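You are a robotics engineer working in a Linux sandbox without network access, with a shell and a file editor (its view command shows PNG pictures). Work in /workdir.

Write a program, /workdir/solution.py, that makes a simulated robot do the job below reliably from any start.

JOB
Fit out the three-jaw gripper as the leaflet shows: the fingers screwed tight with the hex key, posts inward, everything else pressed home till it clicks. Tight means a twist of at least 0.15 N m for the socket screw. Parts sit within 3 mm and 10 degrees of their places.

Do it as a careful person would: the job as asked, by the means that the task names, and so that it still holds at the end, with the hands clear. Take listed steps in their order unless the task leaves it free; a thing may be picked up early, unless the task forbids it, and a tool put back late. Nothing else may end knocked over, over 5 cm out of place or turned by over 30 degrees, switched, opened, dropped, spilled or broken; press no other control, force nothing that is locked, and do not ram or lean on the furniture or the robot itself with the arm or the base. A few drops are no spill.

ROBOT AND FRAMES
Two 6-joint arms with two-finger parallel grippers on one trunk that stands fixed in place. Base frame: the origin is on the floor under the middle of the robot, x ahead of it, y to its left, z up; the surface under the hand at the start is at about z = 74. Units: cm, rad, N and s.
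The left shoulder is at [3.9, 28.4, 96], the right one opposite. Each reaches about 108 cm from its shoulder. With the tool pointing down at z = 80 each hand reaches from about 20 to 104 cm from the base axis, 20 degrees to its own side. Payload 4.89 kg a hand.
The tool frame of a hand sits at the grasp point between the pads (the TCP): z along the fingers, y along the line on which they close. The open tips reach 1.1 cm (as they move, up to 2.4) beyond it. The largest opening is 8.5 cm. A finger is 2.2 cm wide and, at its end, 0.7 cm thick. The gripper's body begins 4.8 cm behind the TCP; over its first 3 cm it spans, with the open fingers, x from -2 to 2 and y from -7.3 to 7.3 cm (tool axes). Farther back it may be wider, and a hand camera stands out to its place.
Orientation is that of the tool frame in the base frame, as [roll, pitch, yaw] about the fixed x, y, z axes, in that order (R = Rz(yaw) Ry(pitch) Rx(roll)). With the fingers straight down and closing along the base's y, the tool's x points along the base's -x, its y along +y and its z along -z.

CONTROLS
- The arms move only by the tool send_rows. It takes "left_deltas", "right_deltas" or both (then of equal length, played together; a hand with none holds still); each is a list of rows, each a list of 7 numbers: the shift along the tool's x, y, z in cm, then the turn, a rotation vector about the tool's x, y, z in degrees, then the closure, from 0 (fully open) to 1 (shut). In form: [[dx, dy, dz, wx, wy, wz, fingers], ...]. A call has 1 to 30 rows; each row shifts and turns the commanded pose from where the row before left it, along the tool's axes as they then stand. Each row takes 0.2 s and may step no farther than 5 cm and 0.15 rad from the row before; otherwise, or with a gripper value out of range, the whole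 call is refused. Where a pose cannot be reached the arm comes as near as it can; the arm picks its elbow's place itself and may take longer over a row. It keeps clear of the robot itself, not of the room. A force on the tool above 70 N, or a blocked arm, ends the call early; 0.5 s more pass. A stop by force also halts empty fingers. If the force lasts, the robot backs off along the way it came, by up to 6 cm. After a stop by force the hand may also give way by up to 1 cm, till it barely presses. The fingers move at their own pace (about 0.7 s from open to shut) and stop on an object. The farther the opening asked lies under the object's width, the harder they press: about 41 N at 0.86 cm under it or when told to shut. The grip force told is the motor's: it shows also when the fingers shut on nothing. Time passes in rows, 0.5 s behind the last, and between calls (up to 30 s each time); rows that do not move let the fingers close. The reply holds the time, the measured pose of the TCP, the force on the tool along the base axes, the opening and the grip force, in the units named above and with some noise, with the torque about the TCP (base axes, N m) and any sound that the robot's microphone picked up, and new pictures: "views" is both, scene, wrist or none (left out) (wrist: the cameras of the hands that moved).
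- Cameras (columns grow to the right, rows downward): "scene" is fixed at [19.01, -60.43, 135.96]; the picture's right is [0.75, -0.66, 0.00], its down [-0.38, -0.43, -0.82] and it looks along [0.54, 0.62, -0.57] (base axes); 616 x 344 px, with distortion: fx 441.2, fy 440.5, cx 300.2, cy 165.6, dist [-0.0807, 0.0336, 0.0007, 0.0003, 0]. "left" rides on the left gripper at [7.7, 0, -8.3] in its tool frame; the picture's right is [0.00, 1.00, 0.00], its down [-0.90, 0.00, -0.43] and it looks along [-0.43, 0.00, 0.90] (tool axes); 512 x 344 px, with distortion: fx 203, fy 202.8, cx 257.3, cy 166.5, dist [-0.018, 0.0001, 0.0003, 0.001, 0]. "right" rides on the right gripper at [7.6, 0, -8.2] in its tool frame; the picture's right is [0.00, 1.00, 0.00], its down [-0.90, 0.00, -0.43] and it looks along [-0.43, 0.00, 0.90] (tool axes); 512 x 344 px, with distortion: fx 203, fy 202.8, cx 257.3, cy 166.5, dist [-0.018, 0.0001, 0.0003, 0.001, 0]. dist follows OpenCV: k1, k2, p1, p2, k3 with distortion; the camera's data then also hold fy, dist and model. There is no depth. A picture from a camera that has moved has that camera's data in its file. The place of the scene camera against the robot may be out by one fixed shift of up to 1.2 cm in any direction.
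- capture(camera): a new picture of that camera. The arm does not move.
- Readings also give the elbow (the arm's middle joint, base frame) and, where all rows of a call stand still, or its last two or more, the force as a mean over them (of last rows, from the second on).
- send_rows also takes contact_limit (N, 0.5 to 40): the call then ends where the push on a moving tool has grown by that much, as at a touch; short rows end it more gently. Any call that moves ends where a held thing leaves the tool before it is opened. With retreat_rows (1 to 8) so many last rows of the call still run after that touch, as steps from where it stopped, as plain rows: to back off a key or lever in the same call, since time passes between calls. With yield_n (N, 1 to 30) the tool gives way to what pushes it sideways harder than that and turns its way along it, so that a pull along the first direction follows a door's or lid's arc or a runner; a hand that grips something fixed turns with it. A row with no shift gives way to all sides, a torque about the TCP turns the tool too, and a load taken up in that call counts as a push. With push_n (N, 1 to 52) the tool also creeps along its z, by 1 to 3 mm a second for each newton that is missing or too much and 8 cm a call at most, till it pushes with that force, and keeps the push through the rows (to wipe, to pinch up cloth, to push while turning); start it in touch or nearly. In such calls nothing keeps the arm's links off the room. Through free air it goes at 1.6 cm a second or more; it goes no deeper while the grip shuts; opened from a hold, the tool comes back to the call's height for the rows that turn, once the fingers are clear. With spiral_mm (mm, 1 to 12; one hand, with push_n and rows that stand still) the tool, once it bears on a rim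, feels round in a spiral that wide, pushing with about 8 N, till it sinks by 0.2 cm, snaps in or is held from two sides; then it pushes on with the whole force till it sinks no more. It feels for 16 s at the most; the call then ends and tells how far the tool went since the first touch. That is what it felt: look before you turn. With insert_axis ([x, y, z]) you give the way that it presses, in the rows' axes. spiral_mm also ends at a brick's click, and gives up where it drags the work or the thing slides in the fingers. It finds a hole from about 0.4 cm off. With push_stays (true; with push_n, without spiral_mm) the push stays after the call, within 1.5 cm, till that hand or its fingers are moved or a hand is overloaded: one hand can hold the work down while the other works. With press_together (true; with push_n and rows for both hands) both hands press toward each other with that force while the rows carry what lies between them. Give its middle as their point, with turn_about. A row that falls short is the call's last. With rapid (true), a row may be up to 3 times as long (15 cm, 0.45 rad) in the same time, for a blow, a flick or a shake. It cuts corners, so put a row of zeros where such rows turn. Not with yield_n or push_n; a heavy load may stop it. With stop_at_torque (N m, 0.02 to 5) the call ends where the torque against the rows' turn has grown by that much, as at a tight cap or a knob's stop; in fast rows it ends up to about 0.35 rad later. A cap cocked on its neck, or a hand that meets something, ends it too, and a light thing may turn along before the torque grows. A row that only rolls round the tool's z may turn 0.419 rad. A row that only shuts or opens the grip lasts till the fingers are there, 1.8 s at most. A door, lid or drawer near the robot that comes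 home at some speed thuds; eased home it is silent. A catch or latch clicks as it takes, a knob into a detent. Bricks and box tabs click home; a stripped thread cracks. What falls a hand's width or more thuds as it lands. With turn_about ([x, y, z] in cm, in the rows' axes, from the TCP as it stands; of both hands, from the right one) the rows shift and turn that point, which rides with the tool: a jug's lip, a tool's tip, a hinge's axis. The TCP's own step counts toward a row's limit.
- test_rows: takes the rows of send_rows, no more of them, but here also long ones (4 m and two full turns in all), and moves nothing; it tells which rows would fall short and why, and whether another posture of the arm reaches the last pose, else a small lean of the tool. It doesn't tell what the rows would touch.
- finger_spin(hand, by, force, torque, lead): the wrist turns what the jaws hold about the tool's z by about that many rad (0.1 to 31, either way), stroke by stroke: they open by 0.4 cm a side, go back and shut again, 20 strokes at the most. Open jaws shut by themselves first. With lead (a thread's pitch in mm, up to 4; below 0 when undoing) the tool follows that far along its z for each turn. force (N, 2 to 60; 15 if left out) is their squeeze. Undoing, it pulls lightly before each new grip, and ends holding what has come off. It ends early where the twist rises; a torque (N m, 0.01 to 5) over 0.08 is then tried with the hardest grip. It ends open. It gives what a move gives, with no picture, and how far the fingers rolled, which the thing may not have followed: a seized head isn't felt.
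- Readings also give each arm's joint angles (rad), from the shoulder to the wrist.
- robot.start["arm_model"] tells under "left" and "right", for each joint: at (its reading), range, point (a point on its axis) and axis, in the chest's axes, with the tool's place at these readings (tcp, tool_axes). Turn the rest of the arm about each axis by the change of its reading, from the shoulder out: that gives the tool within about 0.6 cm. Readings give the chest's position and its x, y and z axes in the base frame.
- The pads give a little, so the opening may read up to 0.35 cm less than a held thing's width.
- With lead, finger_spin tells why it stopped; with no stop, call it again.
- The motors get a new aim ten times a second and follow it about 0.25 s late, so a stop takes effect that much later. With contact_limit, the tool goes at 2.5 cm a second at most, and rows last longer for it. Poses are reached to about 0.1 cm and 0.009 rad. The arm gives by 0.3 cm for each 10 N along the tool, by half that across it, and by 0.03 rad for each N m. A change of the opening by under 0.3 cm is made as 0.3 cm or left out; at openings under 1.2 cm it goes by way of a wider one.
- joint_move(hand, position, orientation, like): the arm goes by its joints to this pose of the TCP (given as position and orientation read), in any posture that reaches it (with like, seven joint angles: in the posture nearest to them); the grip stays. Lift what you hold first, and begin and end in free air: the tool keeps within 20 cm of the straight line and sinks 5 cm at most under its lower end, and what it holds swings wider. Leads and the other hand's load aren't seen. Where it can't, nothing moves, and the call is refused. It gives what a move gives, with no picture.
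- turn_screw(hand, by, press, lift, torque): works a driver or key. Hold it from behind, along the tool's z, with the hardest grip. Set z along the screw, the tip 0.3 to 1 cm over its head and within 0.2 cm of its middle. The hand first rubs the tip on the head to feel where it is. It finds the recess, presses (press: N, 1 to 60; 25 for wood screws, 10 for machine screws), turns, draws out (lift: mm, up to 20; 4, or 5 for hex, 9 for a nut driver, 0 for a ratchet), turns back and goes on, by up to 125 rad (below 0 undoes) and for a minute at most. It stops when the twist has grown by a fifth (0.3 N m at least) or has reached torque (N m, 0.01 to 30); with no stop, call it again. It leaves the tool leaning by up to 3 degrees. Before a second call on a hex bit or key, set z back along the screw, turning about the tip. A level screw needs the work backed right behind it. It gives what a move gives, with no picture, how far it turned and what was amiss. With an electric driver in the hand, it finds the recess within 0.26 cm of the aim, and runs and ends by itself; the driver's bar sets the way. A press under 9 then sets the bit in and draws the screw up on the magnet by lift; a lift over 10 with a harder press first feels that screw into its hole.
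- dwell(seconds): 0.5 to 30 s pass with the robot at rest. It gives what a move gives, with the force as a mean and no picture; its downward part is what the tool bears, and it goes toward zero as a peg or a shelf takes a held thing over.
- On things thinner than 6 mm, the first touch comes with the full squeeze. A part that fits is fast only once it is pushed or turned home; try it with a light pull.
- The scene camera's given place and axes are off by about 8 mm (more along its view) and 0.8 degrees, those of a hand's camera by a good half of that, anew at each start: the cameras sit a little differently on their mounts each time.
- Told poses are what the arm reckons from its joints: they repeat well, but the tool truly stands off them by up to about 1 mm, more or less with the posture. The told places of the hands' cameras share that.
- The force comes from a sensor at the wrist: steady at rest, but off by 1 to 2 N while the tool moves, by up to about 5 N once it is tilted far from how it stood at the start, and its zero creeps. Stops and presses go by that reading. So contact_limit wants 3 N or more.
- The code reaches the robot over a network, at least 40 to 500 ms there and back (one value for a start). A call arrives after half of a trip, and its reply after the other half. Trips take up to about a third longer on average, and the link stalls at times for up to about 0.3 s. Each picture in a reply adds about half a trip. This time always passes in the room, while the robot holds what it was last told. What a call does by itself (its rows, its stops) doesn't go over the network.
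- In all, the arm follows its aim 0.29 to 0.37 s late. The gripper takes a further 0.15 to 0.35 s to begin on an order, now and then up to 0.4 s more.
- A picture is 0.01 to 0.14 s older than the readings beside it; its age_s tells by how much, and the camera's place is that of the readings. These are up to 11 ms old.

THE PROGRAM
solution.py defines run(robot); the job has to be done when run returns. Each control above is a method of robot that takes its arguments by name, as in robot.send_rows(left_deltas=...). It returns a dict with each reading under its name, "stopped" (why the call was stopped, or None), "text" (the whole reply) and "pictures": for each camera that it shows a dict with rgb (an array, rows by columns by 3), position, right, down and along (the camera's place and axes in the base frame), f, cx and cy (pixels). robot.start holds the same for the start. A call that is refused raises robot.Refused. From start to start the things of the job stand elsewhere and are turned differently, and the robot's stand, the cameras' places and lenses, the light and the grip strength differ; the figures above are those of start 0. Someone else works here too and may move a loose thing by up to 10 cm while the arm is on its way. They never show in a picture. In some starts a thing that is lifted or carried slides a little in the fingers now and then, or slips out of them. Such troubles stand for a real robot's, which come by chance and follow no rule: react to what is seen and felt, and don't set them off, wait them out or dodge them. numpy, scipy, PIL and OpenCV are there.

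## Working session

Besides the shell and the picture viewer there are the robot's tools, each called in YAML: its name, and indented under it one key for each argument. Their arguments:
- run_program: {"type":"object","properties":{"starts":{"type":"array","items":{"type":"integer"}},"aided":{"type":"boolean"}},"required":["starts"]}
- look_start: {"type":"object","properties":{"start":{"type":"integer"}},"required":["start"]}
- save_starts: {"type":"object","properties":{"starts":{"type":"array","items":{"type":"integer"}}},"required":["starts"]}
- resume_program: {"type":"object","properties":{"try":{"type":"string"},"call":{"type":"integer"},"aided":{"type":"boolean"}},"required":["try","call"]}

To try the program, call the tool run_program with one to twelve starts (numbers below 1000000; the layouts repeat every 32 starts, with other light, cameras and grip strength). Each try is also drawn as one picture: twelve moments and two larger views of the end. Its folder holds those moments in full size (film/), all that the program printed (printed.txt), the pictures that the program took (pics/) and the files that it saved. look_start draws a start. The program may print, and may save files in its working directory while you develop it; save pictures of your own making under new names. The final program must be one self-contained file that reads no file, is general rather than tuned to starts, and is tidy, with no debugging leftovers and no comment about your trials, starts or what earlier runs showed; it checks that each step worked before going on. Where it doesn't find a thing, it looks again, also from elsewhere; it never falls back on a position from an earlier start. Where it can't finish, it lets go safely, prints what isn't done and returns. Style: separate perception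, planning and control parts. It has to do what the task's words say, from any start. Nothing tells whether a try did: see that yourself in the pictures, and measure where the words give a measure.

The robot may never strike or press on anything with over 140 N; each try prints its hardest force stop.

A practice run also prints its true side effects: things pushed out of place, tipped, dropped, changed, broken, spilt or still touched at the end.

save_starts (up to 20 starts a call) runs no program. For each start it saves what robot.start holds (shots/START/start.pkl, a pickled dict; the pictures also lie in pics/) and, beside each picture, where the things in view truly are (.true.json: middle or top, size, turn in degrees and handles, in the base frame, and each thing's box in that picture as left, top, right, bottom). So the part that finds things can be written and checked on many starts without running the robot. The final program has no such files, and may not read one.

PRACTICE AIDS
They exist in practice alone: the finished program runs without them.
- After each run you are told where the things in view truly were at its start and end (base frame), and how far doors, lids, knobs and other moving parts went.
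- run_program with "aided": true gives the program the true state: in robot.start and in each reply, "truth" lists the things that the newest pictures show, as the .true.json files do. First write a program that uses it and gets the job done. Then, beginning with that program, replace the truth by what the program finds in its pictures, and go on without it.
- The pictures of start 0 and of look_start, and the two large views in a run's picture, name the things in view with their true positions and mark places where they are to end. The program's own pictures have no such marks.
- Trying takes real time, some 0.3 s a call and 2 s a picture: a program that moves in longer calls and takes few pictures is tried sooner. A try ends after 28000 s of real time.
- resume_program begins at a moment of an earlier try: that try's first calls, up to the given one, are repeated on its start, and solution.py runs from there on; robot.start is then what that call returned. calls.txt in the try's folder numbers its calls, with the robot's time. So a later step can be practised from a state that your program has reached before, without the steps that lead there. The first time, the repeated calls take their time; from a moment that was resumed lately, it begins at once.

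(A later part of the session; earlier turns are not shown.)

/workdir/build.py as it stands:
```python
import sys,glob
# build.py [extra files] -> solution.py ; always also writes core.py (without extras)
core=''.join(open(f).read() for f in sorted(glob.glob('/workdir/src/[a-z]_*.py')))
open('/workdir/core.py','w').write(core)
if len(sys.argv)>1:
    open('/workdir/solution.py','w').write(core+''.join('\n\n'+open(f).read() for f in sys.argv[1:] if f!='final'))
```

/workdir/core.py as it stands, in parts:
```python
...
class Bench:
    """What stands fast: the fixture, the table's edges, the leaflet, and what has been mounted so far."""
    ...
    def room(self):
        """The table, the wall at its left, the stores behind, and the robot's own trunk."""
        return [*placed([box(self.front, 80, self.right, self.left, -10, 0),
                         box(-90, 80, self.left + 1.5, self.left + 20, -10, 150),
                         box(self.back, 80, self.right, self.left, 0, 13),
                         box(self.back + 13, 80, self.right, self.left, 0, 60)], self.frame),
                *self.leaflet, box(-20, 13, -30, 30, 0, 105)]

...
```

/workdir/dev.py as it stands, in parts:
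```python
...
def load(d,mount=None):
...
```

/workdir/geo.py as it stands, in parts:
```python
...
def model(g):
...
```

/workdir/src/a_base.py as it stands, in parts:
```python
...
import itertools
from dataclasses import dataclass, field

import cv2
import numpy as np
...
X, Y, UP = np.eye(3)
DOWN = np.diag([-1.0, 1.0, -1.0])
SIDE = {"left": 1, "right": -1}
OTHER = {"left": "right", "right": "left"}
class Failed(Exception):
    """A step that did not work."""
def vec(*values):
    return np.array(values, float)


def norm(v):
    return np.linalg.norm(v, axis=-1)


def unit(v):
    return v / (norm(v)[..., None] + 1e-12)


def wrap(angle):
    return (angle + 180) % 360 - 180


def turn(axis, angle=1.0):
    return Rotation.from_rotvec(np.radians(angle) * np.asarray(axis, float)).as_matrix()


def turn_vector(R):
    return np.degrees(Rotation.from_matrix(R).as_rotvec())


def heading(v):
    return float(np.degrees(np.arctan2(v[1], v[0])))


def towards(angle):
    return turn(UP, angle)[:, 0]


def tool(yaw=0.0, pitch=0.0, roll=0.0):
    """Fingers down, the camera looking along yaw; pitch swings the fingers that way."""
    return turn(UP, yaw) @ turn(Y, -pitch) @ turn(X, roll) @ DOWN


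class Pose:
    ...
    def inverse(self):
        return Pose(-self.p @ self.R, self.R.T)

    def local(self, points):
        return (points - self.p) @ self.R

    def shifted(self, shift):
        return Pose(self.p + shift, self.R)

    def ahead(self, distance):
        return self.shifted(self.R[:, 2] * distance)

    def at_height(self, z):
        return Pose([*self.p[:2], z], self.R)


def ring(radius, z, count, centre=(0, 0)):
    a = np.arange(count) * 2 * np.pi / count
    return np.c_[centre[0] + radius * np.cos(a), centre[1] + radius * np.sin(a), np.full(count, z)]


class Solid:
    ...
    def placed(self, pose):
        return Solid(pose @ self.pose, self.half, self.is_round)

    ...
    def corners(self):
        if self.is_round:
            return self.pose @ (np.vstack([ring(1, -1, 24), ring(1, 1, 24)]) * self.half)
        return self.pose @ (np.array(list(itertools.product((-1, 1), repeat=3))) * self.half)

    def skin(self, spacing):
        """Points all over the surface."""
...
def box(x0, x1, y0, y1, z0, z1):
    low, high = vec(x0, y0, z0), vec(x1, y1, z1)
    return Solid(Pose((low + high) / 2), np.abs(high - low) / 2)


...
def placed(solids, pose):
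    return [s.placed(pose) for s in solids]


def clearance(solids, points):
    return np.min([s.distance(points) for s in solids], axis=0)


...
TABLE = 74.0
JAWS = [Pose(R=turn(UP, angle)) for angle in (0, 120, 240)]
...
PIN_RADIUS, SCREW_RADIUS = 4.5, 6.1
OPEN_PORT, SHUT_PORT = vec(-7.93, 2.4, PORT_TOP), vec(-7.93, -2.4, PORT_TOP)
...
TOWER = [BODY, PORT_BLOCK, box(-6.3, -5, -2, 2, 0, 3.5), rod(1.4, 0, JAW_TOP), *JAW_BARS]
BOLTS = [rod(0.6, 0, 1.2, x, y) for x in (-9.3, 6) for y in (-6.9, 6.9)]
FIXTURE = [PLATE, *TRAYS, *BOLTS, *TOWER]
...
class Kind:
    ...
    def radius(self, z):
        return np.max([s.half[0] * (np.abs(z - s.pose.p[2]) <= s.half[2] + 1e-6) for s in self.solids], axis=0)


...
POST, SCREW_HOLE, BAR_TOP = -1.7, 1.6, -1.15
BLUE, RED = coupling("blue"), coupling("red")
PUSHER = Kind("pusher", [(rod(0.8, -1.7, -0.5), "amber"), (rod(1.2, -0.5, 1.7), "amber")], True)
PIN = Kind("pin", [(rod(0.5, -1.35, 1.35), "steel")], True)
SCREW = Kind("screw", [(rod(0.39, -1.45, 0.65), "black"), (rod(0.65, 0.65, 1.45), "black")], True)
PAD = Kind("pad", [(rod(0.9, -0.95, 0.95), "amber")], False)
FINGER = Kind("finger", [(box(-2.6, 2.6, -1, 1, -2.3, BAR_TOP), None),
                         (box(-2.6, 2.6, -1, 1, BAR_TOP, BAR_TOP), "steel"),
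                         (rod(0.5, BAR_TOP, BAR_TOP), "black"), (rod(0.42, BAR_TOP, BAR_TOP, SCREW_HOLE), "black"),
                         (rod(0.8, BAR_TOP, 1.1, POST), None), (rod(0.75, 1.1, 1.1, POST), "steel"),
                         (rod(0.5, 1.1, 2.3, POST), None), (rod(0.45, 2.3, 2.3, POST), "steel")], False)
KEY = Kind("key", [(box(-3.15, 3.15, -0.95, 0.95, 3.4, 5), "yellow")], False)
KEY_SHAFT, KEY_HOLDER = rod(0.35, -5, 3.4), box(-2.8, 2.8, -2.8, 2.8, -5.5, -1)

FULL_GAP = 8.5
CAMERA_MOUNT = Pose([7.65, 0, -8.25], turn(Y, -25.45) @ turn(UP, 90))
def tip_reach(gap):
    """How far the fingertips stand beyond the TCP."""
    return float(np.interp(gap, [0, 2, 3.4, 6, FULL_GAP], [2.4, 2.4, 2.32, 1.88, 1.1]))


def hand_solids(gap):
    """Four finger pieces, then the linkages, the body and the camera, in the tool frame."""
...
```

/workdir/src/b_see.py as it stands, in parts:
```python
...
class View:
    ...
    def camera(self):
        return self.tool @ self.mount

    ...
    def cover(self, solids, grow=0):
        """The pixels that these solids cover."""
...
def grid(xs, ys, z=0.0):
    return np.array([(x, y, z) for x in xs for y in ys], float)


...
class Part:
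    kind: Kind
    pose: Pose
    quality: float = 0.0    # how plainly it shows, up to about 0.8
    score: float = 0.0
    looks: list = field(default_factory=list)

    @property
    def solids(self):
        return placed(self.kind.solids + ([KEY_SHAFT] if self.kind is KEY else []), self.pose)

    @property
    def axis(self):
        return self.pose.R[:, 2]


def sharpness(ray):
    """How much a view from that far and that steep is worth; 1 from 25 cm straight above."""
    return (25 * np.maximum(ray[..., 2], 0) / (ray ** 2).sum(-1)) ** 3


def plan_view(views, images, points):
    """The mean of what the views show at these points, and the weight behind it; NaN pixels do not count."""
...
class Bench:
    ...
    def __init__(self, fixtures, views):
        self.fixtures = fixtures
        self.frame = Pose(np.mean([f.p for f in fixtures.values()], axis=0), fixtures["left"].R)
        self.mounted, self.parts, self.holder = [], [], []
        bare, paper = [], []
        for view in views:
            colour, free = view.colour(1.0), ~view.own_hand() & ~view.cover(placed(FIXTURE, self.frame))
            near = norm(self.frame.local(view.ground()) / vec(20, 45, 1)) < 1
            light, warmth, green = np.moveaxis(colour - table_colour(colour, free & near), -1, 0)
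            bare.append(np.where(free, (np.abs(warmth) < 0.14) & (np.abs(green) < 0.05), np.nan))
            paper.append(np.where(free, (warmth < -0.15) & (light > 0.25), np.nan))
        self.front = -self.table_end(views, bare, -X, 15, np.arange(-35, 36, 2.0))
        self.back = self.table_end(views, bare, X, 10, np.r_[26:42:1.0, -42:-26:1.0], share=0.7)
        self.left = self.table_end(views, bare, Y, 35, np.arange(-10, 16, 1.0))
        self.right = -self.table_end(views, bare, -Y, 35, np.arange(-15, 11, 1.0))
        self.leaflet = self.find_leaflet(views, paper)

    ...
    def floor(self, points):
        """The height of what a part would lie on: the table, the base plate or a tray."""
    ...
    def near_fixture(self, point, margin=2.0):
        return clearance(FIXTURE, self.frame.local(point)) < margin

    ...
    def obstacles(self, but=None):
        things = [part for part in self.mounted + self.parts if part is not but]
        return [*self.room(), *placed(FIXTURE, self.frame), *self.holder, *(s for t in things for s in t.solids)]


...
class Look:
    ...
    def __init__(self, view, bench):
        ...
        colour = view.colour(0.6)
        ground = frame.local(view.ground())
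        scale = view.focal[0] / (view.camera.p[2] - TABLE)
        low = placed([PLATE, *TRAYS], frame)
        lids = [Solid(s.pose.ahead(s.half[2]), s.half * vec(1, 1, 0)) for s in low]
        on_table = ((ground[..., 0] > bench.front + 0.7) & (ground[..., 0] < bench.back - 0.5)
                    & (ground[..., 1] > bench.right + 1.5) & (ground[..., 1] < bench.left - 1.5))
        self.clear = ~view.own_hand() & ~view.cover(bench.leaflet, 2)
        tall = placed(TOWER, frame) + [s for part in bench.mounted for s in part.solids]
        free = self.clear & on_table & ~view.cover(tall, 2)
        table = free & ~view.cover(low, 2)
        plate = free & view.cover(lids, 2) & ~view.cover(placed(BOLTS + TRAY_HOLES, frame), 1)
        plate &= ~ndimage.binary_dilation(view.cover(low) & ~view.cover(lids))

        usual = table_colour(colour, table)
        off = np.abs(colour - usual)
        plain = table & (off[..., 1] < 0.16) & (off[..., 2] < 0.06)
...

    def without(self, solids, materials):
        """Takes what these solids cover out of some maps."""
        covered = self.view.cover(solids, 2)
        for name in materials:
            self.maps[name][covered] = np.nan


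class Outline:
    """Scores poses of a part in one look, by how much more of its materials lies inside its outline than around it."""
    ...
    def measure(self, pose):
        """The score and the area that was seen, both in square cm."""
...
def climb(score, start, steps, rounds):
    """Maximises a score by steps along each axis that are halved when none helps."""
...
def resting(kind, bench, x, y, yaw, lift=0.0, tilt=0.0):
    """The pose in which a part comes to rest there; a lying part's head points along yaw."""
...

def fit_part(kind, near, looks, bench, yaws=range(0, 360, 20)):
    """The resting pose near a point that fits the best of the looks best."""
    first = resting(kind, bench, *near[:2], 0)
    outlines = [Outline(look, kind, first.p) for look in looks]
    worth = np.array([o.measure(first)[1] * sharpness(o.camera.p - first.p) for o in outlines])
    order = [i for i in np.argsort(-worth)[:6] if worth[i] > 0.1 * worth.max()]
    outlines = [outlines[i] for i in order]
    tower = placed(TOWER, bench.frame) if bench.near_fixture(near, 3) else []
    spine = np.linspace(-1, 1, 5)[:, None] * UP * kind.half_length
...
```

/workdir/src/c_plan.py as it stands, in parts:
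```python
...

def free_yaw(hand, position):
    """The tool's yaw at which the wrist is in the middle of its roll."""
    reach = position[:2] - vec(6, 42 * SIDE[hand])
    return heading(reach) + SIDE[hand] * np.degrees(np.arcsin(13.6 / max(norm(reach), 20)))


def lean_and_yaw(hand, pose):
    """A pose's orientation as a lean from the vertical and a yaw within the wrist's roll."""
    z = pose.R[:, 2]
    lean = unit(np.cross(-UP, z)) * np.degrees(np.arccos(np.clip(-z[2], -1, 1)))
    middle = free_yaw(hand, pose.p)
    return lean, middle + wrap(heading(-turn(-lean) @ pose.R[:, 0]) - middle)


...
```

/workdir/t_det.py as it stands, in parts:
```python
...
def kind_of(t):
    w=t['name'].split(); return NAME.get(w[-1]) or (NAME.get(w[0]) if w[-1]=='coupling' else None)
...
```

```bash
cd /workdir && python3 - <<'E'
import re
s=open('src/b_see.py').read()
a=s.index('def fit_part(')
new='''def fit_part(kind, near, looks, bench, behind=0.0):
    """The resting pose near a point that fits the best of the looks best; its middle may lie behind that point."""
    first = resting(kind, bench, *near[:2], 0)
    outlines = [Outline(look, kind, first.p) for look in looks]
    worth = np.array([o.measure(first)[1] * sharpness(o.camera.p - first.p) for o in outlines])
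    order = [i for i in np.argsort(-worth)[:6] if worth[i] > 0.1 * worth.max()]
    outlines = [outlines[i] for i in order]
    tower = placed(TOWER, bench.frame) if bench.near_fixture(near, 3) else []
    spine = np.linspace(-1, 1, 5)[:, None] * UP * kind.half_length

    def score(state, count=6):
        pose = resting(kind, bench, *state)
        value = sum(o.measure(pose)[0] for o in outlines[:count])
        if tower and kind.lies:
            value -= 10 * max(0, 0.25 - clearance(tower[:2], pose @ spine).min())
        return value

    def rough(state):
        return score(state, 3)

    yaws = [0] if kind is PAD else range(0, 360, 20)
    starts = sorted(([*(near - behind * towards(yaw))[:2], yaw] for yaw in yaws), key=rough)[-2:]
    states = [climb(rough, start, [0.4, 0.4, 12], 3)[0] for start in starts]
    if len(yaws) > 1:
        states.append(climb(rough, max(states, key=score) + vec(0, 0, 180), [0.4, 0.4, 12], 3)[0])
    state = climb(score, max(states, key=score), [0.12, 0.12, 3], 3)[0]
    if kind.lies and tower and len(outlines) > 2:
        state = climb(lambda s: score(s) - 0.1 * len(outlines) * (abs(s[3]) + abs(s[4]) / 40),
                      [*state, 0, 0], [0.16, 0.16, 4, 0.2, 8], 3)[0]
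    pose = resting(kind, bench, *state)
    area = sum(o.measure(pose)[1] for o in outlines)
    return Part(kind, pose, score(state) / (area + 1.0), [looks[i] for i in order])


def spots(material, height, looks, bench, count):
    """The places where the looks together show most of a material."""
    xs, ys = np.arange(bench.front, bench.back, 0.25), np.arange(bench.right, bench.left, 0.25)
    points = bench.frame @ grid(xs, ys).reshape(len(xs), len(ys), 3)
    points[..., 2] = bench.floor(points) + height
    seen, weight = plan_view([look.view for look in looks], [look.maps[material] for look in looks], points)
    seen = ndimage.gaussian_filter(seen * weight / (weight + 0.15), 2.2)
    found = []
    while len(found) < count and seen.max() > 0.2:
        peak = points[np.unravel_index(seen.argmax(), seen.shape)]
        blob = (norm(points - peak) < 3) & (seen > 0.5 * seen.max())
        pieces = ndimage.label(blob)[0]
        blob = pieces == pieces.flat[seen.argmax()]
        found.append(np.average(points[blob], axis=0, weights=seen[blob]))
        seen[ndimage.binary_dilation(blob, iterations=3)] = 0
    return found


def find_parts(looks, bench, wanted):
    """Finds up to the wanted number of each kind, the plainest kinds first; each find hides its pixels."""
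    parts = []
    for kinds, material, height, behind in (
            ([KEY], "yellow", 10, 0), ([BLUE], "blue", 0.9, 1), ([RED], "red", 0.9, 1),
            ([PAD, PUSHER], "amber", 1.2, 0), ([FINGER], "steel", 1.2, 0),
            ([PIN], "steel", 0.6, 0), ([SCREW], "black", 0.55, 0)):
        count = sum(wanted.get(kind, 0) for kind in kinds)
        fits = [fit_part(kind, near, looks, bench, behind)
                for near in (spots(material, height, looks, bench, count + 4) if count else []) for kind in kinds]
        DEBUG.extend(fits)
        for part in sorted(fits, key=lambda part: -part.quality):
            enough = sum(p.kind is part.kind for p in parts) >= wanted.get(part.kind, 0)
            taken = any(clearance(p.solids, part.pose.p) < (3 if p.kind is part.kind is KEY else 0.25) for p in parts)
            if part.plain and not enough and not taken:
                parts.append(part)
                for look in looks:
                    look.hide(part)
    return parts


DEBUG = []
'''
s=s[:a]+new
s=s.replace('''    def without(self, solids, materials):
        """Takes what these solids cover out of some maps."""
        covered = self.view.cover(solids, 2)
        for name in materials:
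            self.maps[name][covered] = np.nan
''','''    def hide(self, part):
        """Takes a part that is accounted for out of the maps."""
        covered = self.view.cover(part.solids, 2)
        for image in self.maps.values():
            image[covered] = np.nan
''')
s=s.replace('''    quality: float = 0.0    # how plainly it shows, up to about 0.8
    score: float = 0.0
    looks: list = field(default_factory=list)

    @property
    def solids(self):
        return placed(self.kind.solids + ([KEY_SHAFT] if self.kind is KEY else []), self.pose)
''','''    quality: float = 0.0    # how plainly it shows, up to about 0.6
    looks: list = field(default_factory=list)

    @property
    def solids(self):
        return placed(self.kind.solids + ([KEY_SHAFT, KEY_HOLDER] if self.kind is KEY else []), self.pose)

    @property
    def plain(self):
        return self.quality > (0.1 if self.kind in (PIN, SCREW) else 0.22)
''')
s=s.replace("self.mounted, self.parts, self.holder = [], [], []","self.mounted, self.parts = [], []")
s=s.replace("*placed(FIXTURE, self.frame), *self.holder, *(s","*placed(FIXTURE, self.frame), *(s")
s=s.replace("tall = placed(TOWER, frame) + [s","tall = placed([*TOWER, NOOK], frame) + [s")
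open('src/b_see.py','w').write(s)
s=open('src/a_base.py').read()
s=s.replace("BOLTS = [","NOOK = box(-6.2, -4.4, -4.6, 4.6, 0, 1.2)\nBOLTS = [")
open('src/a_base.py','w').write(s)
E
python3 build.py; (python3 t_det.py 0 4 6 7 8 9 10 12 > o1.txt &  python3 t_det.py 15 16 18 19 20 21 29 > o2.txt; wait); cat o1.txt o2.txt | cut -c1-250
```

```text
_start0 t 1.6 7.4 16 key0.56 blu0.32 red0.47 pad0.62 pad0.62 pus0.59 pad0.56 fin0.48 fin0.48 fin0.47 pin0.37 pin0.36 pin0.32 scr0.39 scr0.33 scr0.32
        rejected: key0.56@[  3 -23] pad0.31@[ -5 -20] pus0.23@[  9 -11] pus0.28@[-3  9] pus0.25@[ -3 -32] fin0.02@[10 32] fin0.03@[-13 -25]
_start4 t 1.5 8.3 16 key0.50 blu0.36 red0.39 pus0.61 pad0.56 pad0.56 pad0.55 fin0.45 fin0.43 fin0.42 pin0.38 pin0.38 pin0.35 scr0.39 scr0.36 scr0.35
        rejected: key0.50@[-14 -26] pad0.26@[ -6 -12] pus0.24@[-12  -1] pus0.21@[ -3 -29] pus0.25@[ 14 -28] fin0.30@[-18 -15] pin0.05@[-17 -15] pin0.09@[-20 -15] scr0.00@[-13 -23]
_start6 t 1.7 8.0 16 key0.50 blu0.34 red0.53 pad0.61 pad0.55 pad0.54 pus0.51 fin0.53 fin0.52 fin0.49 pin0.47 pin0.41 pin0.40 scr0.35 scr0.31 scr0.19
        rejected: key0.49@[-16 -31] pus0.27@[ 10 -16] pus0.24@[ -5 -27] pus0.38@[-10 -28] pad0.23@[15 34] fin0.13@[  6 -26] scr0.07@[ -3 -14] scr0.05@[-14 -29]
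      screw [-8.1 -6.3  1.4] q0.31 [0.25 0.19 0.06] 13 81 83
      screw [-0.1  7.4  1.4] q0.19 [-0.05 -0.5   0.06] 156 81 83
_start7 t 1.4 8.1 16 key0.54 blu0.30 red0.42 pad0.60 pad0.58 pus0.58 pad0.57 fin0.56 fin0.55 fin0.49 pin0.39 pin0.29 pin0.18 scr0.42 scr0.38 scr0.34
        rejected: key0.54@[-16 -27] pad0.24@[-18  23] pus0.23@[-14 -11] pus0.26@[ -6 -28] pus0.24@[-19 -15] fin0.27@[  2 -25] scr0.03@[-3  8]
      pin [-2.4  8.5  1. ] q0.18 [-0.1  -0.01 -0.06] -38 58 112
_start8 t 1.5 7.8 16 key0.50 blu0.27 red0.44 pad0.60 pad0.60 pad0.57 pus0.41 fin0.49 fin0.47 fin0.35 pin0.39 pin0.35 pin0.25 scr0.42 scr0.40 scr0.34
        rejected: key0.50@[ -2 -22] key0.03@[-27 -42] pus0.25@[-20  -2] pus0.28@[-10 -22] pus0.30@[ 13 -26] pad0.16@[-19  30] fin0.01@[ -2 -12] fin0.02@[16 29]
      pin [-12.3   7.1   0.6] q0.39 [-0.07  0.01  0.1 ] 89 90 90
      pin [ 4.3 -9.1  0.7] q0.25 [ 0.09 -0.07 -0.15] -47 109 90
_start9 t 1.5 7.8 16 key0.56 blu0.33 red0.43 pad0.63 pad0.59 pus0.58 pad0.57 fin0.51 fin0.49 fin0.45 pin0.42 pin0.33 pin0.32 scr0.39 scr0.36 scr0.35
        rejected: key0.55@[ -9 -35] pad0.25@[-14 -12] pus0.24@[10 -8] pus0.23@[  0 -13] pus0.24@[-16 -17] fin0.01@[ 9 36] fin0.44@[ -1 -26] fin0.00@[  0 -12] fin0.26@[ 10 -35]
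      pin [  1.2 -11.2   0.5] q0.32 [0.02 0.01 0.  ] -90 90 90
start10 t 1.4 7.4 16 key0.52 blu0.37 red0.47 pad0.60 pad0.60 pus0.57 pad0.53 fin0.51 fin0.49 fin0.43 pin0.37 pin0.37 pin0.35 scr0.40 scr0.37 scr0.35
        rejected: key0.51@[ -3 -33] pus0.24@[-11 -15] pad0.20@[-21  32] pus0.29@[-18 -15] pus0.27@[ 15 -39] fin0.41@[-17 -21] fin0.09@[  0 -22] fin0.00@[16 28]
      screw [3.5 8.7 1. ] q0.37 [-0.09 -0.02  0.07] -176 102 102
start12 t 1.5 8.1 16 key0.53 blu0.42 red0.51 pus0.61 pad0.61 pad0.57 pad0.54 fin0.58 fin0.56 fin0.54 pin0.51 pin0.48 pin0.40 scr0.41 scr0.40 scr0.24
        rejected: key0.53@[  3 -36] pad0.28@[-15  -4] pus0.32@[ 5 12] pus0.26@[-10 -27] pus0.36@[-11 -33] fin0.08@[-19 -21] fin0.01@[ 9 23]
      pusher [-14.9  -4.6   1.2] q0.61 [ 0.02 -0.06  0.  ] 89 90 90
start15 t 1.6 7.6 16 key0.56 blu0.36 red0.44 pad0.63 pad0.63 pad0.63 pus0.59 fin0.57 fin0.57 fin0.52 pin0.42 pin0.37 pin0.33 scr0.42 scr0.37 scr0.32
        rejected: key0.56@[  6 -32] pad0.27@[-20   4] pus0.27@[-6 13] pus0.28@[  7 -13] pus0.25@[ -3 -22] fin0.25@[-11 -20] scr0.05@[1 7]
start16 t 1.6 8.1 16 key0.52 blu0.40 red0.52 pad0.59 pad0.58 pus0.57 pad0.53 fin0.44 fin0.41 fin0.40 pin0.43 pin0.43 pin0.40 scr0.38 scr0.33 scr0.24
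        rejected: key0.51@[ -2 -33] pad0.25@[-8 15] pus0.25@[-16  -7] pus0.26@[-11 -14] pus0.23@[-14 -29] fin0.01@[-16  20] fin0.08@[-21 -26] scr0.04@[  1 -30] scr0.11@[ 23 -42]
      screw [ 7.7 -2.5  1. ] q0.24 [-0.04  0.02  0.04] -110 103 105
start18 t 1.6 7.4 16 key0.52 blu0.31 red0.49 pus0.62 pad0.62 pad0.57 pad0.57 fin0.57 fin0.54 fin0.53 pin0.41 pin0.39 pin0.33 scr0.42 scr0.40 scr0.38
        rejected: key0.01@[-26 -30] key0.04@[-26  -8] key0.51@[-15 -34] pad0.25@[10 -1] pus0.27@[-13  -3] pus0.26@[ -5 -22] pus0.24@[-19 -27] fin0.03@[  5 -28]
      screw [7.2 5.9 1. ] q0.38 [ 0.02 -0.12 -0.11] 107 115 110
start19 t 1.4 8.6 16 key0.24 blu0.30 red0.42 pad0.63 pad0.62 pad0.61 pus0.56 fin0.56 fin0.51 fin0.50 pin0.38 pin0.34 pin0.33 scr0.42 scr0.39 scr0.37
        rejected: key0.01@[ -8 -22] pad0.25@[-14  -9] pus0.27@[8 9] pus0.24@[ -6 -15] pus0.32@[-23  -7] fin0.22@[-17 -17] scr0.08@[ -8 -21] scr0.06@[ -6 -24] scr0.06@[2 9]
      key [-10.8 -24.4   5.5] q0.24 [-1.34 -0.71  0.  ] 9 0 0
      red coupling [2.  8.8 1.1] q0.42 [-0.01 -0.    0.04] 132 101 94
start20 t 1.5 7.9 16 key0.57 blu0.40 red0.47 pad0.62 pad0.61 pus0.60 pad0.58 fin0.58 fin0.57 fin0.53 pin0.39 pin0.32 pin0.13 scr0.45 scr0.40 scr0.36
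        rejected: key0.56@[ -2 -40] pad0.24@[ -6 -15] pus0.23@[ -6 -22] pus0.29@[-12 -14] pus0.25@[-17 -15] fin0.25@[  0 -27] fin0.33@[  8 -11]
      pin [ 1.2 -8.6  1. ] q0.13 [-0.01  0.09  0.04] 56 60 68
      screw [ 9.4 -2.4  0.5] q0.45 [-0.    0.07  0.01] 93 81 83
start21 t 1.5 8.3 16 key0.53 blu0.29 red0.42 pad0.59 pad0.58 pad0.54 pus0.52 fin0.50 fin0.49 fin0.47 pin0.50 pin0.49 pin0.39 scr0.39 scr0.36 scr0.34
        rejected: pad0.26@[-11 -15] pus0.26@[  7 -14] pus0.29@[  9 -25] pus0.25@[-17 -15] fin0.45@[-17  -6] fin0.01@[ 7 12] pin0.03@[-17  -7] scr0.14@[-10 -13]
      screw [ 1.4 -8.1  1.1] q0.39 [0.13 0.18 0.14] 180 110 109
start29 t 1.4 8.0 16 key0.50 blu0.40 red0.47 pad0.62 pad0.60 pad0.59 pus0.54 fin0.58 fin0.56 fin0.53 pin0.48 pin0.47 pin0.42 scr0.36 scr0.36 scr0.22
        rejected: pus0.29@[-14  10] pus0.34@[-13 -13] pus0.25@[-16  -7] pad0.25@[-21  -7] fin0.00@[-7 16] fin0.02@[-17  13] fin0.29@[  2 -33] scr0.10@[  3 -10] scr0.11@[ 23 -41]
      screw [2.6 7.1 1.4] q0.22 [ 0.27 -0.4   0.06] 176 81 83
```

```bash
cd /workdir && python3 - <<'E'
s=open('src/c_plan.py').read()
s=s[:s.index('def free_yaw')]+'''TRAVEL = 94.0           # the height at which a hand passes over everything
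PARK = {hand: Pose([38, 31 * side, 101], tool()) for hand, side in SIDE.items()}


'''+s[s.index('def free_yaw'):]
s+='''

class Arm:
    """One arm's kinematics; angles count from those at which the robot describes it."""

    def __init__(self, model, chest):
        used = [i for i, axis in enumerate(model["axis"]) if any(axis)]
        self.points = chest @ np.array(model["point"])[used]
        self.axes = np.array(model["axis"])[used] @ chest.R.T
        self.limits = np.degrees(np.array(model["range"]) - np.array(model["at"])[:, None])[used]
        self.tool = chest @ Pose(model["tcp"], np.array(model["tool_axes"]).T)

    def forward(self, angles):
        frame, points, axes = Pose(), [], []
        for point, axis, R in zip(self.points, self.axes, turn(self.axes * angles[:, None])):
            points.append(frame @ point)
            axes.append(frame.R @ axis)
            frame = frame @ Pose(point - R @ point, R)
        return frame @ self.tool, np.array(points), np.array(axes)

    def spine(self, goal):
        """Points along the arm from the elbow to the hand with the tool at a pose; None if that is out of reach."""
        angles = np.zeros(6)
        for _ in range(30):
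            pose, points, axes = self.forward(angles)
            z = pose.R[:, 2]
            error = np.r_[goal.p - pose.p, 30 * np.cross(z, goal.R[:, 2])]
            if norm(error) < 0.05:
                break
            jacobian = np.c_[np.cross(axes, pose.p - points), 30 * (axes - np.outer(axes @ z, z))].T
            step = np.degrees(np.linalg.solve(jacobian.T @ jacobian + 4 * np.eye(6), jacobian.T @ error))
            angles = np.clip(angles + step / max(1, np.abs(step).max() / 25), *(self.limits + vec(10, -10)).T)
        else:
            return None
        middle = self.limits[5].mean()
        if abs(wrap(turn_vector(goal.R @ pose.R.T) @ axes[5] - middle)) > self.limits[5, 1] - middle - 15:
            return None
        joints = [*points[2:], pose.ahead(-14).p]
        return np.vstack([np.linspace(a, b, 6) for a, b in zip(joints, joints[1:])])


@cache
def hand_points(gap):
    """Points on the fingers and points on the rest of the hand."""
    solids = hand_solids(gap)
    return np.vstack([s.skin(0.5) for s in solids[:4]]), np.vstack([s.skin(1.2) for s in solids[4:]])


@dataclass
class Grip:
    hand: str
    part: Part
    pose: Pose
    width: float
    opening: float
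    ready: bool             # whether the part can go on to its place from this grip, or has to be laid down first

    @property
    def held(self):
        """The part's pose in the tool frame."""
        return self.pose.inverse() @ self.part.pose

    @property
    def hover(self):
        return self.pose.ahead(-8)


def stands_out(kind):
    """How much of a lying part's head is left free for the second hand."""
    return 1.3 if kind in (PIN, SCREW) else 1.7


def held_by_head(kind):
    """A lying part's pose in the hand that has taken it over."""
    return Pose([0, 0, tip_reach(2) - (stands_out(kind) - 0.3) + kind.half_length], DOWN)


def width_across(kind, z):
    """A part's width under fingers that close across its axis at z."""
    return 2 * float(kind.radius(z + np.linspace(-0.9, 0.9, 7)).max())


def ways_to_hold(part, ready):
    """Each as: the point between the pads, the closing direction, the width, how far the tips may pass, a cost."""
    kind, centre, (along, across, axis) = part.kind, part.pose.p, part.pose.R.T
    if kind is KEY:
        return [(centre + 4.2 * axis, across, 1.9, 1.3, 0)]
    if kind is PAD:
        return [(centre + 0.2 * axis, towards(yaw), 1.8, 0.75, 0) for yaw in range(0, 180, 20)]
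    if kind is FINGER:
        bar = centre - 1.6 * axis
        return [(bar, across, 2.0, 0.5, 0), (bar + 0.6 * along, across, 2.0, 0.5, 1), (bar, along, 5.2, 0.5, 4)]
    across, deepest = unit(np.cross(UP, axis)), kind.radius(kind.half_length) - 0.12
    if ready:
        z = kind.half_length - stands_out(kind) - 1.1
        return [(centre + z * axis, across, width_across(kind, z), min(deepest, 0.4) if kind is SCREW else deepest, 0)]
    return [(centre, across, width_across(kind, 0), deepest, 0), (centre, axis, 2 * kind.half_length, deepest, 2)]


def grip_choices(hand, part, ready):
    """Every grip worth trying on a part, the best first."""
    lies = part.kind.lies
    rolls = (0,) if ready and not lies else (0, 8, -8, 16, -16) + (() if ready else (26, -26))
    pitches = (0,) if ready else (0, 12, -12, 24, -24, 36, -36, 48, -48)
    choices = []
    for (point, way, width, deepest, cost), sign in itertools.product(ways_to_hold(part, ready), (1, -1)):
        y = sign * way
        square = part.axis if ready and lies else y
        z = unit(square * square[2] - UP)
        level = np.c_[np.cross(y, z), y, z]
        cost += abs(wrap(heading(-level[:, 0]) - free_yaw(hand, point))) / 200
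        for roll, pitch in itertools.product(rolls, pitches):
            R = level @ turn(X, roll) @ turn(Y, pitch)
            for x, less, spare in itertools.product((0,) if ready else (0, 0.7, -0.7), (0, 0.5), (1.6, 1.0, 0.6)):
                depth = deepest - less * (deepest - 0.1)
                pose = Pose(point - R @ vec(x, 0, tip_reach(width) - depth), R)
                choices.append((cost + abs(roll) / 8 + abs(pitch) / 15 + abs(x) + 3 * less + (2.4 / spare) ** 1.5,
                                Grip(hand, part, pose, width, width + spare, ready)))
    return [grip for _, grip in sorted(choices, key=lambda choice: choice[0])]


class Planner:
    """Chooses grips, places and poses that the arms reach with room to spare."""

    def __init__(self, bench, start):
        chest = Pose(start["chest position"], np.array(start["chest axes"]).T)
        self.bench = bench
        self.arms = {hand: Arm(start["arm_model"][hand], chest) for hand in SIDE}
        self.parked = {hand: np.vstack([self.arms[hand].spine(PARK[hand]), PARK[hand].p]) for hand in SIDE}

    def reaches(self, hand, *poses):
        for pose in poses:
            spine = self.arms[hand].spine(pose)
            if spine is None or clearance(self.bench.room(), spine).min() < 7:
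                return False
            if norm(spine[:, None] - self.parked[OTHER[hand]]).min() < 19:
                return False
        return True

    def nearby(self, point, but=None):
        """The obstacles that a hand at this point could meet, the nearest first."""
        solids = [(s.distance(point), s) for s in self.bench.obstacles(but)]
        return [s for distance, s in sorted(solids, key=lambda pair: pair[0]) if distance < 28]

    @staticmethod
    def has_room(pose, gap, obstacles, margin):
        """Whether the hand stays clear, even if it is off to any side by the margin."""
        fingers, rest = hand_points(round(gap, 1))
        fingers, rest = ((pose @ fingers)[:, None] + ring(margin, 0, 4)), pose @ rest
        for solid in obstacles:
            distance = solid.distance(pose.p)
            if distance < 4 + gap / 2 and solid.distance(fingers).min() < 0.05:
                return False
            if distance < 20 and solid.distance(rest).min() < 0.4 + 1.5 * margin:
                return False
        return True

    def find_grip(self, hand, part, ready, accept=lambda grip: True):
        if not self.reaches(hand, Pose(part.pose.p * vec(0.96, 0.85, 1), tool(free_yaw(hand, part.pose.p)))):
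            return None
        obstacles = self.nearby(part.pose.p, part)
        body = np.vstack([s.skin(0.6) for s in placed(part.kind.solids, part.pose)])
        verdicts = {}
        for grip in grip_choices(hand, part, ready):
            key = grip.pose.R.round(3).tobytes()
            margin = (grip.opening - grip.width) / 5
            if verdicts.get(key) is False or not self.has_room(grip.pose, grip.opening, obstacles, margin):
                continue
            way_out = [grip.pose.ahead(-2), grip.pose.ahead(-5), grip.hover, grip.hover.shifted(4 * UP)]
            verdicts[key] = bool(
                self.reaches(hand, grip.pose, grip.hover.at_height(TRAVEL)) and accept(grip)
                and all(clearance(obstacles, body + pose.p - grip.pose.p).min() > 0 for pose in way_out))
            if verdicts[key] and self.has_room(grip.pose, grip.width, obstacles, 0) and all(
                    self.has_room(pose, grip.opening, obstacles, margin) for pose in way_out):
                return grip
        return None

    def mount_pose(self, hand, kind, held, place, gap):
        """The tool pose that puts a held part at its place on the fixture; round parts may turn as they like."""
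        home = self.bench.fixtures[hand] @ place
        obstacles = self.nearby(home.p)
        poses = [home @ Pose(R=turn(UP, yaw)) @ held.inverse() for yaw in ([0] if kind is FINGER else range(0, 360, 15))]
        poses.sort(key=lambda pose: abs(lean_and_yaw(hand, pose)[1] - free_yaw(hand, pose.p)))
        if not self.reaches(hand, poses[0], poses[0].at_height(TRAVEL)):
            return None
        for margin, pose in itertools.product((0.6, 0.3, 0.1), poses[:16]):
            if self.has_room(pose, gap, obstacles, margin):
                return pose
        return None

    def ready_grip(self, hand, part, place):
        """A grip from which the part can go on to its place: in the same hand, or a lying part in the other."""
        kind = part.kind
        if not kind.lies:
            return self.find_grip(hand, part, True,
                                  lambda g: self.mount_pose(hand, kind, g.held, place, g.width + 1) is not None)
        if self.mount_pose(OTHER[hand], kind, held_by_head(kind), place, 3) is None:
            return None
        return self.find_grip(hand, part, True)

    def any_grip(self, part):
        grips = (self.find_grip(hand, part, False) for hand in self.hands_for(part))
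        return next(filter(None, grips), None)

    @staticmethod
    def hands_for(part):
        return sorted(SIDE, key=lambda hand: -SIDE[hand] * part.pose.p[1])

    def lay_down_pose(self, hand, kind, held, gap):
        """A tool pose that puts a held part on open table, where both hands can get at it."""
        bench, axis = self.bench, held.R[:, 2]
        if not kind.lies:
            down = -axis
        else:
            down = unit(UP - X) if abs(axis[2]) > 0.8 else unit(UP - axis[2] * axis)
        lean = turn(unit(np.cross(down, UP)), np.degrees(np.arccos(np.clip(down[2], -1, 1))))
        spots = bench.frame @ grid(np.arange(bench.front + 7, 8, 1.5), np.arange(-30, 30.1, 1.5))
        spots = spots[spots[:, 0] > 32]
        others = bench.obstacles()[1:]
        merit = np.minimum(clearance(others, spots + UP), 7) - 0.08 * np.abs(spots[:, 1] - 6 * SIDE[hand])
        for spot, yaw in itertools.product(spots[np.argsort(-merit)[:40]], (0, 45, -45, 90, -90)):
            turned = Pose(R=tool(free_yaw(hand, spot) + yaw) @ lean)
            part = turned @ held
            lowest = min(s.corners()[:, 2].min() for s in placed(kind.solids, part))
            pose = turned.shifted(spot - vec(*part.p[:2], lowest))
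            if self.has_room(pose.shifted(0.5 * UP), gap, self.nearby(spot), 0.6) and self.reaches(hand, pose):
                return pose
        raise Failed(f"there is no room to lay the {kind.name} down")

    def meeting(self, giver, kind, held):
        """The poses of both hands, leaning toward each other, at which one takes the part's head from the other."""
        taker = OTHER[giver]
        head = vec(max(36, self.bench.frame.p[0] - 16), 0, 91)
        taking = Pose(head, turn(X, -45 * SIDE[taker]) @ tool())
        taking = taking.shifted(-taking.R @ (held_by_head(kind) @ (UP * kind.half_length)))
        R = min((turn(X, -45 * SIDE[giver]) @ tool(yaw) for yaw in (90, -90)),
                key=lambda R: R @ held.R[:, 2] @ taking.R[:, 2])
        return Pose(head - R @ (held @ (UP * kind.half_length)), R), taking

    def pin_viewpoint(self, hand, pin, pitches=(20, 10, 0)):
        """A pose that brings the camera low over a pin, with the pin lying across the picture."""
        obstacles = self.nearby(pin.pose.p)
        yaws = [heading(pin.axis) + side + skew for skew in (0, 15, -15) for side in (90, -90)]
        for pitch, yaw in itertools.product(pitches, yaws):
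            turned = Pose(R=tool(yaw, pitch))
            camera = turned @ CAMERA_MOUNT
            lowest = min((turned @ points)[:, 2].min() for points in hand_points(FULL_GAP))
            ray = camera.R @ vec(0, -0.5, 1)
            eye = pin.pose.p - ray * (camera.p[2] - lowest + TABLE + 0.9 - pin.pose.p[2]) / -ray[2]
            pose = turned.shifted(eye - camera.p)
            if self.has_room(pose, FULL_GAP, obstacles, 0.3) and self.reaches(hand, pose, pose.at_height(TRAVEL)) and (
                    self.has_room(pose.shifted(4 * UP), FULL_GAP, obstacles, 0.3)):
                return pose
        return None
'''
open('src/c_plan.py','w').write(s)
s=open('src/a_base.py').read()
s=s.replace("from dataclasses import dataclass, field\n","from dataclasses import dataclass, field\nfrom functools import cache\n")
s=s.replace('''FULL_GAP = 8.5''','''# Where the parts' middles come to be; a screw's place is where it rests before it is turned.
PLACES = {BLUE: [Pose(OPEN_PORT + 0.6 * UP)], RED: [Pose(SHUT_PORT + 0.6 * UP)], PUSHER: [Pose(7.9 * UP)],
          PIN: [jaw @ Pose([PIN_RADIUS, 0, 7.3]) for jaw in JAWS],
          FINGER: [jaw @ Pose([PIN_RADIUS, 0, 9.7]) for jaw in JAWS],
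          SCREW: [jaw @ Pose([SCREW_RADIUS, 0, 8.7]) for jaw in JAWS],
          PAD: [jaw @ Pose([PIN_RADIUS + POST, 0, 11.75]) for jaw in JAWS]}

FULL_GAP = 8.5''')
open('src/a_base.py','w').write(s)
E
python3 --version; python3 build.py
cat > t_plan.py <<'E'
from t_det import *
ALL=pickle.load(open('allp.pkl','rb')); HUB=pickle.load(open('hubs.pkl','rb'))
def scene(n):
    B=Bench.__new__(Bench); h=HUB[n]; h=vec(47.5+5*round((h[0]-47.5)/5),2+5*round((h[1]-2)/5),74)
    B.frame=Pose(h); B.fixtures={k:B.frame for k in SIDE}; B.front,B.back,B.left,B.right=-26.5,25,59.5,-60.5; B.mounted=[]; B.parts=[]
    slab = box(0, 33, -21.5, 21.5, -0.8, 0.3).placed(Pose(R=turn(Y, -55)))
    B.leaflet=placed([slab, box(-0.2, 20, -22, 22, 0, 0.6)], B.frame@Pose([15,0,0]))
    for name,L in ALL.items():
        k=kind_of({'name':name})
        for t in L if k else []:
            if t[0]!=n: continue
            if k.lies:
                p=resting(k,B,t[1],t[2],t[4]+180)
                if abs(p.p[2]-t[3])>0.15 or abs(t[5]-90)>15: p=Pose(t[1:4],turn(UP,t[4]+180)@turn(Y,t[5]))
            else: p=Pose(t[1:4],turn(UP,t[4]))
            B.parts.append(Part(k,p,0.5))
    return B,Planner(B,pickle.load(open(f'shots/{n}/start.pkl','rb')))
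if __name__=='__main__':
  for n in map(int,sys.argv[1:]):
    B,P=scene(n); t0=time.time(); out=[]
    for kind,places in PLACES.items():
        for place in places:
            c=[p for p in B.parts if p.kind is kind]
            if not c: out.append(kind.name+' missing'); B.mounted.append(Part(kind,B.frame@place)); continue
            p=c[0]; t1=time.time()
            g=next(filter(None,(P.ready_grip(h,p,place) for h in P.hands_for(p))),None)
            d=f'{kind.name[:3]}@{B.frame.local(p.pose.p).round().astype(int)[:2]}'
            if kind is PIN and not B.near_fixture(p.pose.p,1):
                v=P.pin_viewpoint(P.hands_for(p)[0],p)
                if v is None: out.append(d+' noview')
                elif v.R[2,2]<-0.95: out.append(d+' view%d'%round(np.degrees(np.arccos(-v.R[2,2]))))
            if g is None:
                g=P.any_grip(p)
                if g is None: out.append(d+' NO GRIP')
                else:
                    B.parts.remove(p); q=P.lay_down_pose(g.hand,kind,g.held,g.opening); B.parts.append(p)
                    out.append(d+f' reloc {g.hand[0]} lean{np.degrees(np.arccos(-g.pose.R[2,2])):.0f} w{g.width:.1f}+{g.opening-g.width:.1f} to {B.frame.local(q.p)[:2].round()} {time.time()-t1:.0f}s')
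            elif g.hand!=P.hands_for(p)[0] or g.opening-g.width<1.5 or g.pose.R[2,2]>-0.995 and kind is not SCREW:
                out.append(d+f' {g.hand[0]}{"!" if g.hand!=P.hands_for(p)[0] else ""} lean{np.degrees(np.arccos(-g.pose.R[2,2])):.0f} +{g.opening-g.width:.1f}')
            if kind.lies and g.ready:
                a,b=P.meeting(g.hand,kind,g.held)
                if P.arms[g.hand].spine(a) is None or P.arms[OTHER[g.hand]].spine(b) is None: out.append('NO MEETING')
            B.parts.remove(p); B.mounted.append(Part(kind,B.frame@place))
    print(n,B.frame.p[:2],'%.0fs'%(time.time()-t0),' | '.join(out))
E
(python3 t_plan.py $(seq 0 15) > o1.txt 2>&1 &  python3 t_plan.py $(seq 16 31) > o2.txt 2>&1; wait); cat o1.txt o2.txt | cut -c1-420
```

```text
Python 3.13.15
Traceback (most recent call last):
  File "/workdir/t_plan.py", line 40, in <module>
    if kind.lies and g.ready:
                     ^^^^^^^
AttributeError: 'NoneType' object has no attribute 'ready'
Traceback (most recent call last):
  File "/workdir/t_plan.py", line 40, in <module>
    if kind.lies and g.ready:
                     ^^^^^^^
AttributeError: 'NoneType' object has no attribute 'ready'
```

```bash
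cd /workdir && sed -i 's/if kind.lies and g.ready:/if g and kind.lies and g.ready:/' t_plan.py && python3 - <<'E'
from t_plan import *
B,P=scene(27)
for h in SIDE:
    for p in ([50,10*SIDE[h],80],[40,30*SIDE[h],76.5],[70,0,85],[52,-3,94]):
        q=Pose(p,tool()); sp=P.arms[h].spine(q)
        print(h,p,None if sp is None else (sp[[0,5,11,17,23]].round(0).tolist(),clearance(B.room(),sp).min().round(1),norm(sp[:,None]-P.parked[OTHER[h]]).min().round(1)))
print(P.parked['left'][[0,5,11,17,23]].round())
E
```

```text
left [50, 10, 80] ([[22.0, 35.0, 135.0], [45.0, 26.0, 104.0], [41.0, 14.0, 104.0], [50.0, 10.0, 94.0], [50.0, 10.0, 94.0]], np.float64(20.0), np.float64(43.2))
left [40, 30, 76.5] ([[16.0, 42.0, 137.0], [29.0, 42.0, 101.0], [30.0, 30.0, 101.0], [40.0, 30.0, 91.0], [40.0, 30.0, 90.0]], np.float64(15.7), np.float64(61.0))
left [70, 0, 85] ([[33.0, 30.0, 126.0], [66.0, 16.0, 109.0], [61.0, 4.0, 109.0], [70.0, 0.0, 99.0], [70.0, 0.0, 99.0]], np.float64(12.0), np.float64(42.1))
left [52, -3, 94] ([[20.0, 32.0, 135.0], [50.0, 13.0, 118.0], [44.0, 2.0, 118.0], [52.0, -3.0, 108.0], [52.0, -3.0, 108.0]], np.float64(25.9), np.float64(31.9))
right [50, -10, 80] ([[22.0, -35.0, 135.0], [45.0, -26.0, 104.0], [41.0, -14.0, 104.0], [50.0, -10.0, 94.0], [50.0, -10.0, 94.0]], np.float64(20.0), np.float64(43.2))
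right [40, -30, 76.5] ([[16.0, -42.0, 137.0], [29.0, -42.0, 101.0], [30.0, -30.0, 101.0], [40.0, -30.0, 91.0], [40.0, -30.0, 90.0]], np.float64(16.5), np.float64(61.0))
right [70, 0, 85] ([[33.0, -30.0, 126.0], [66.0, -16.0, 109.0], [61.0, -4.0, 109.0], [70.0, -0.0, 99.0], [70.0, -0.0, 99.0]], np.float64(12.0), np.float64(42.1))
right [52, -3, 94] ([[18.0, -35.0, 136.0], [49.0, -19.0, 118.0], [43.0, -8.0, 118.0], [52.0, -3.0, 108.0], [52.0, -3.0, 108.0]], np.float64(29.6), np.float64(37.3))
[[-11.  40. 135.]
 [ 27.  43. 125.]
 [ 28.  30. 125.]
 [ 38.  31. 115.]
 [ 38.  31. 115.]]
```

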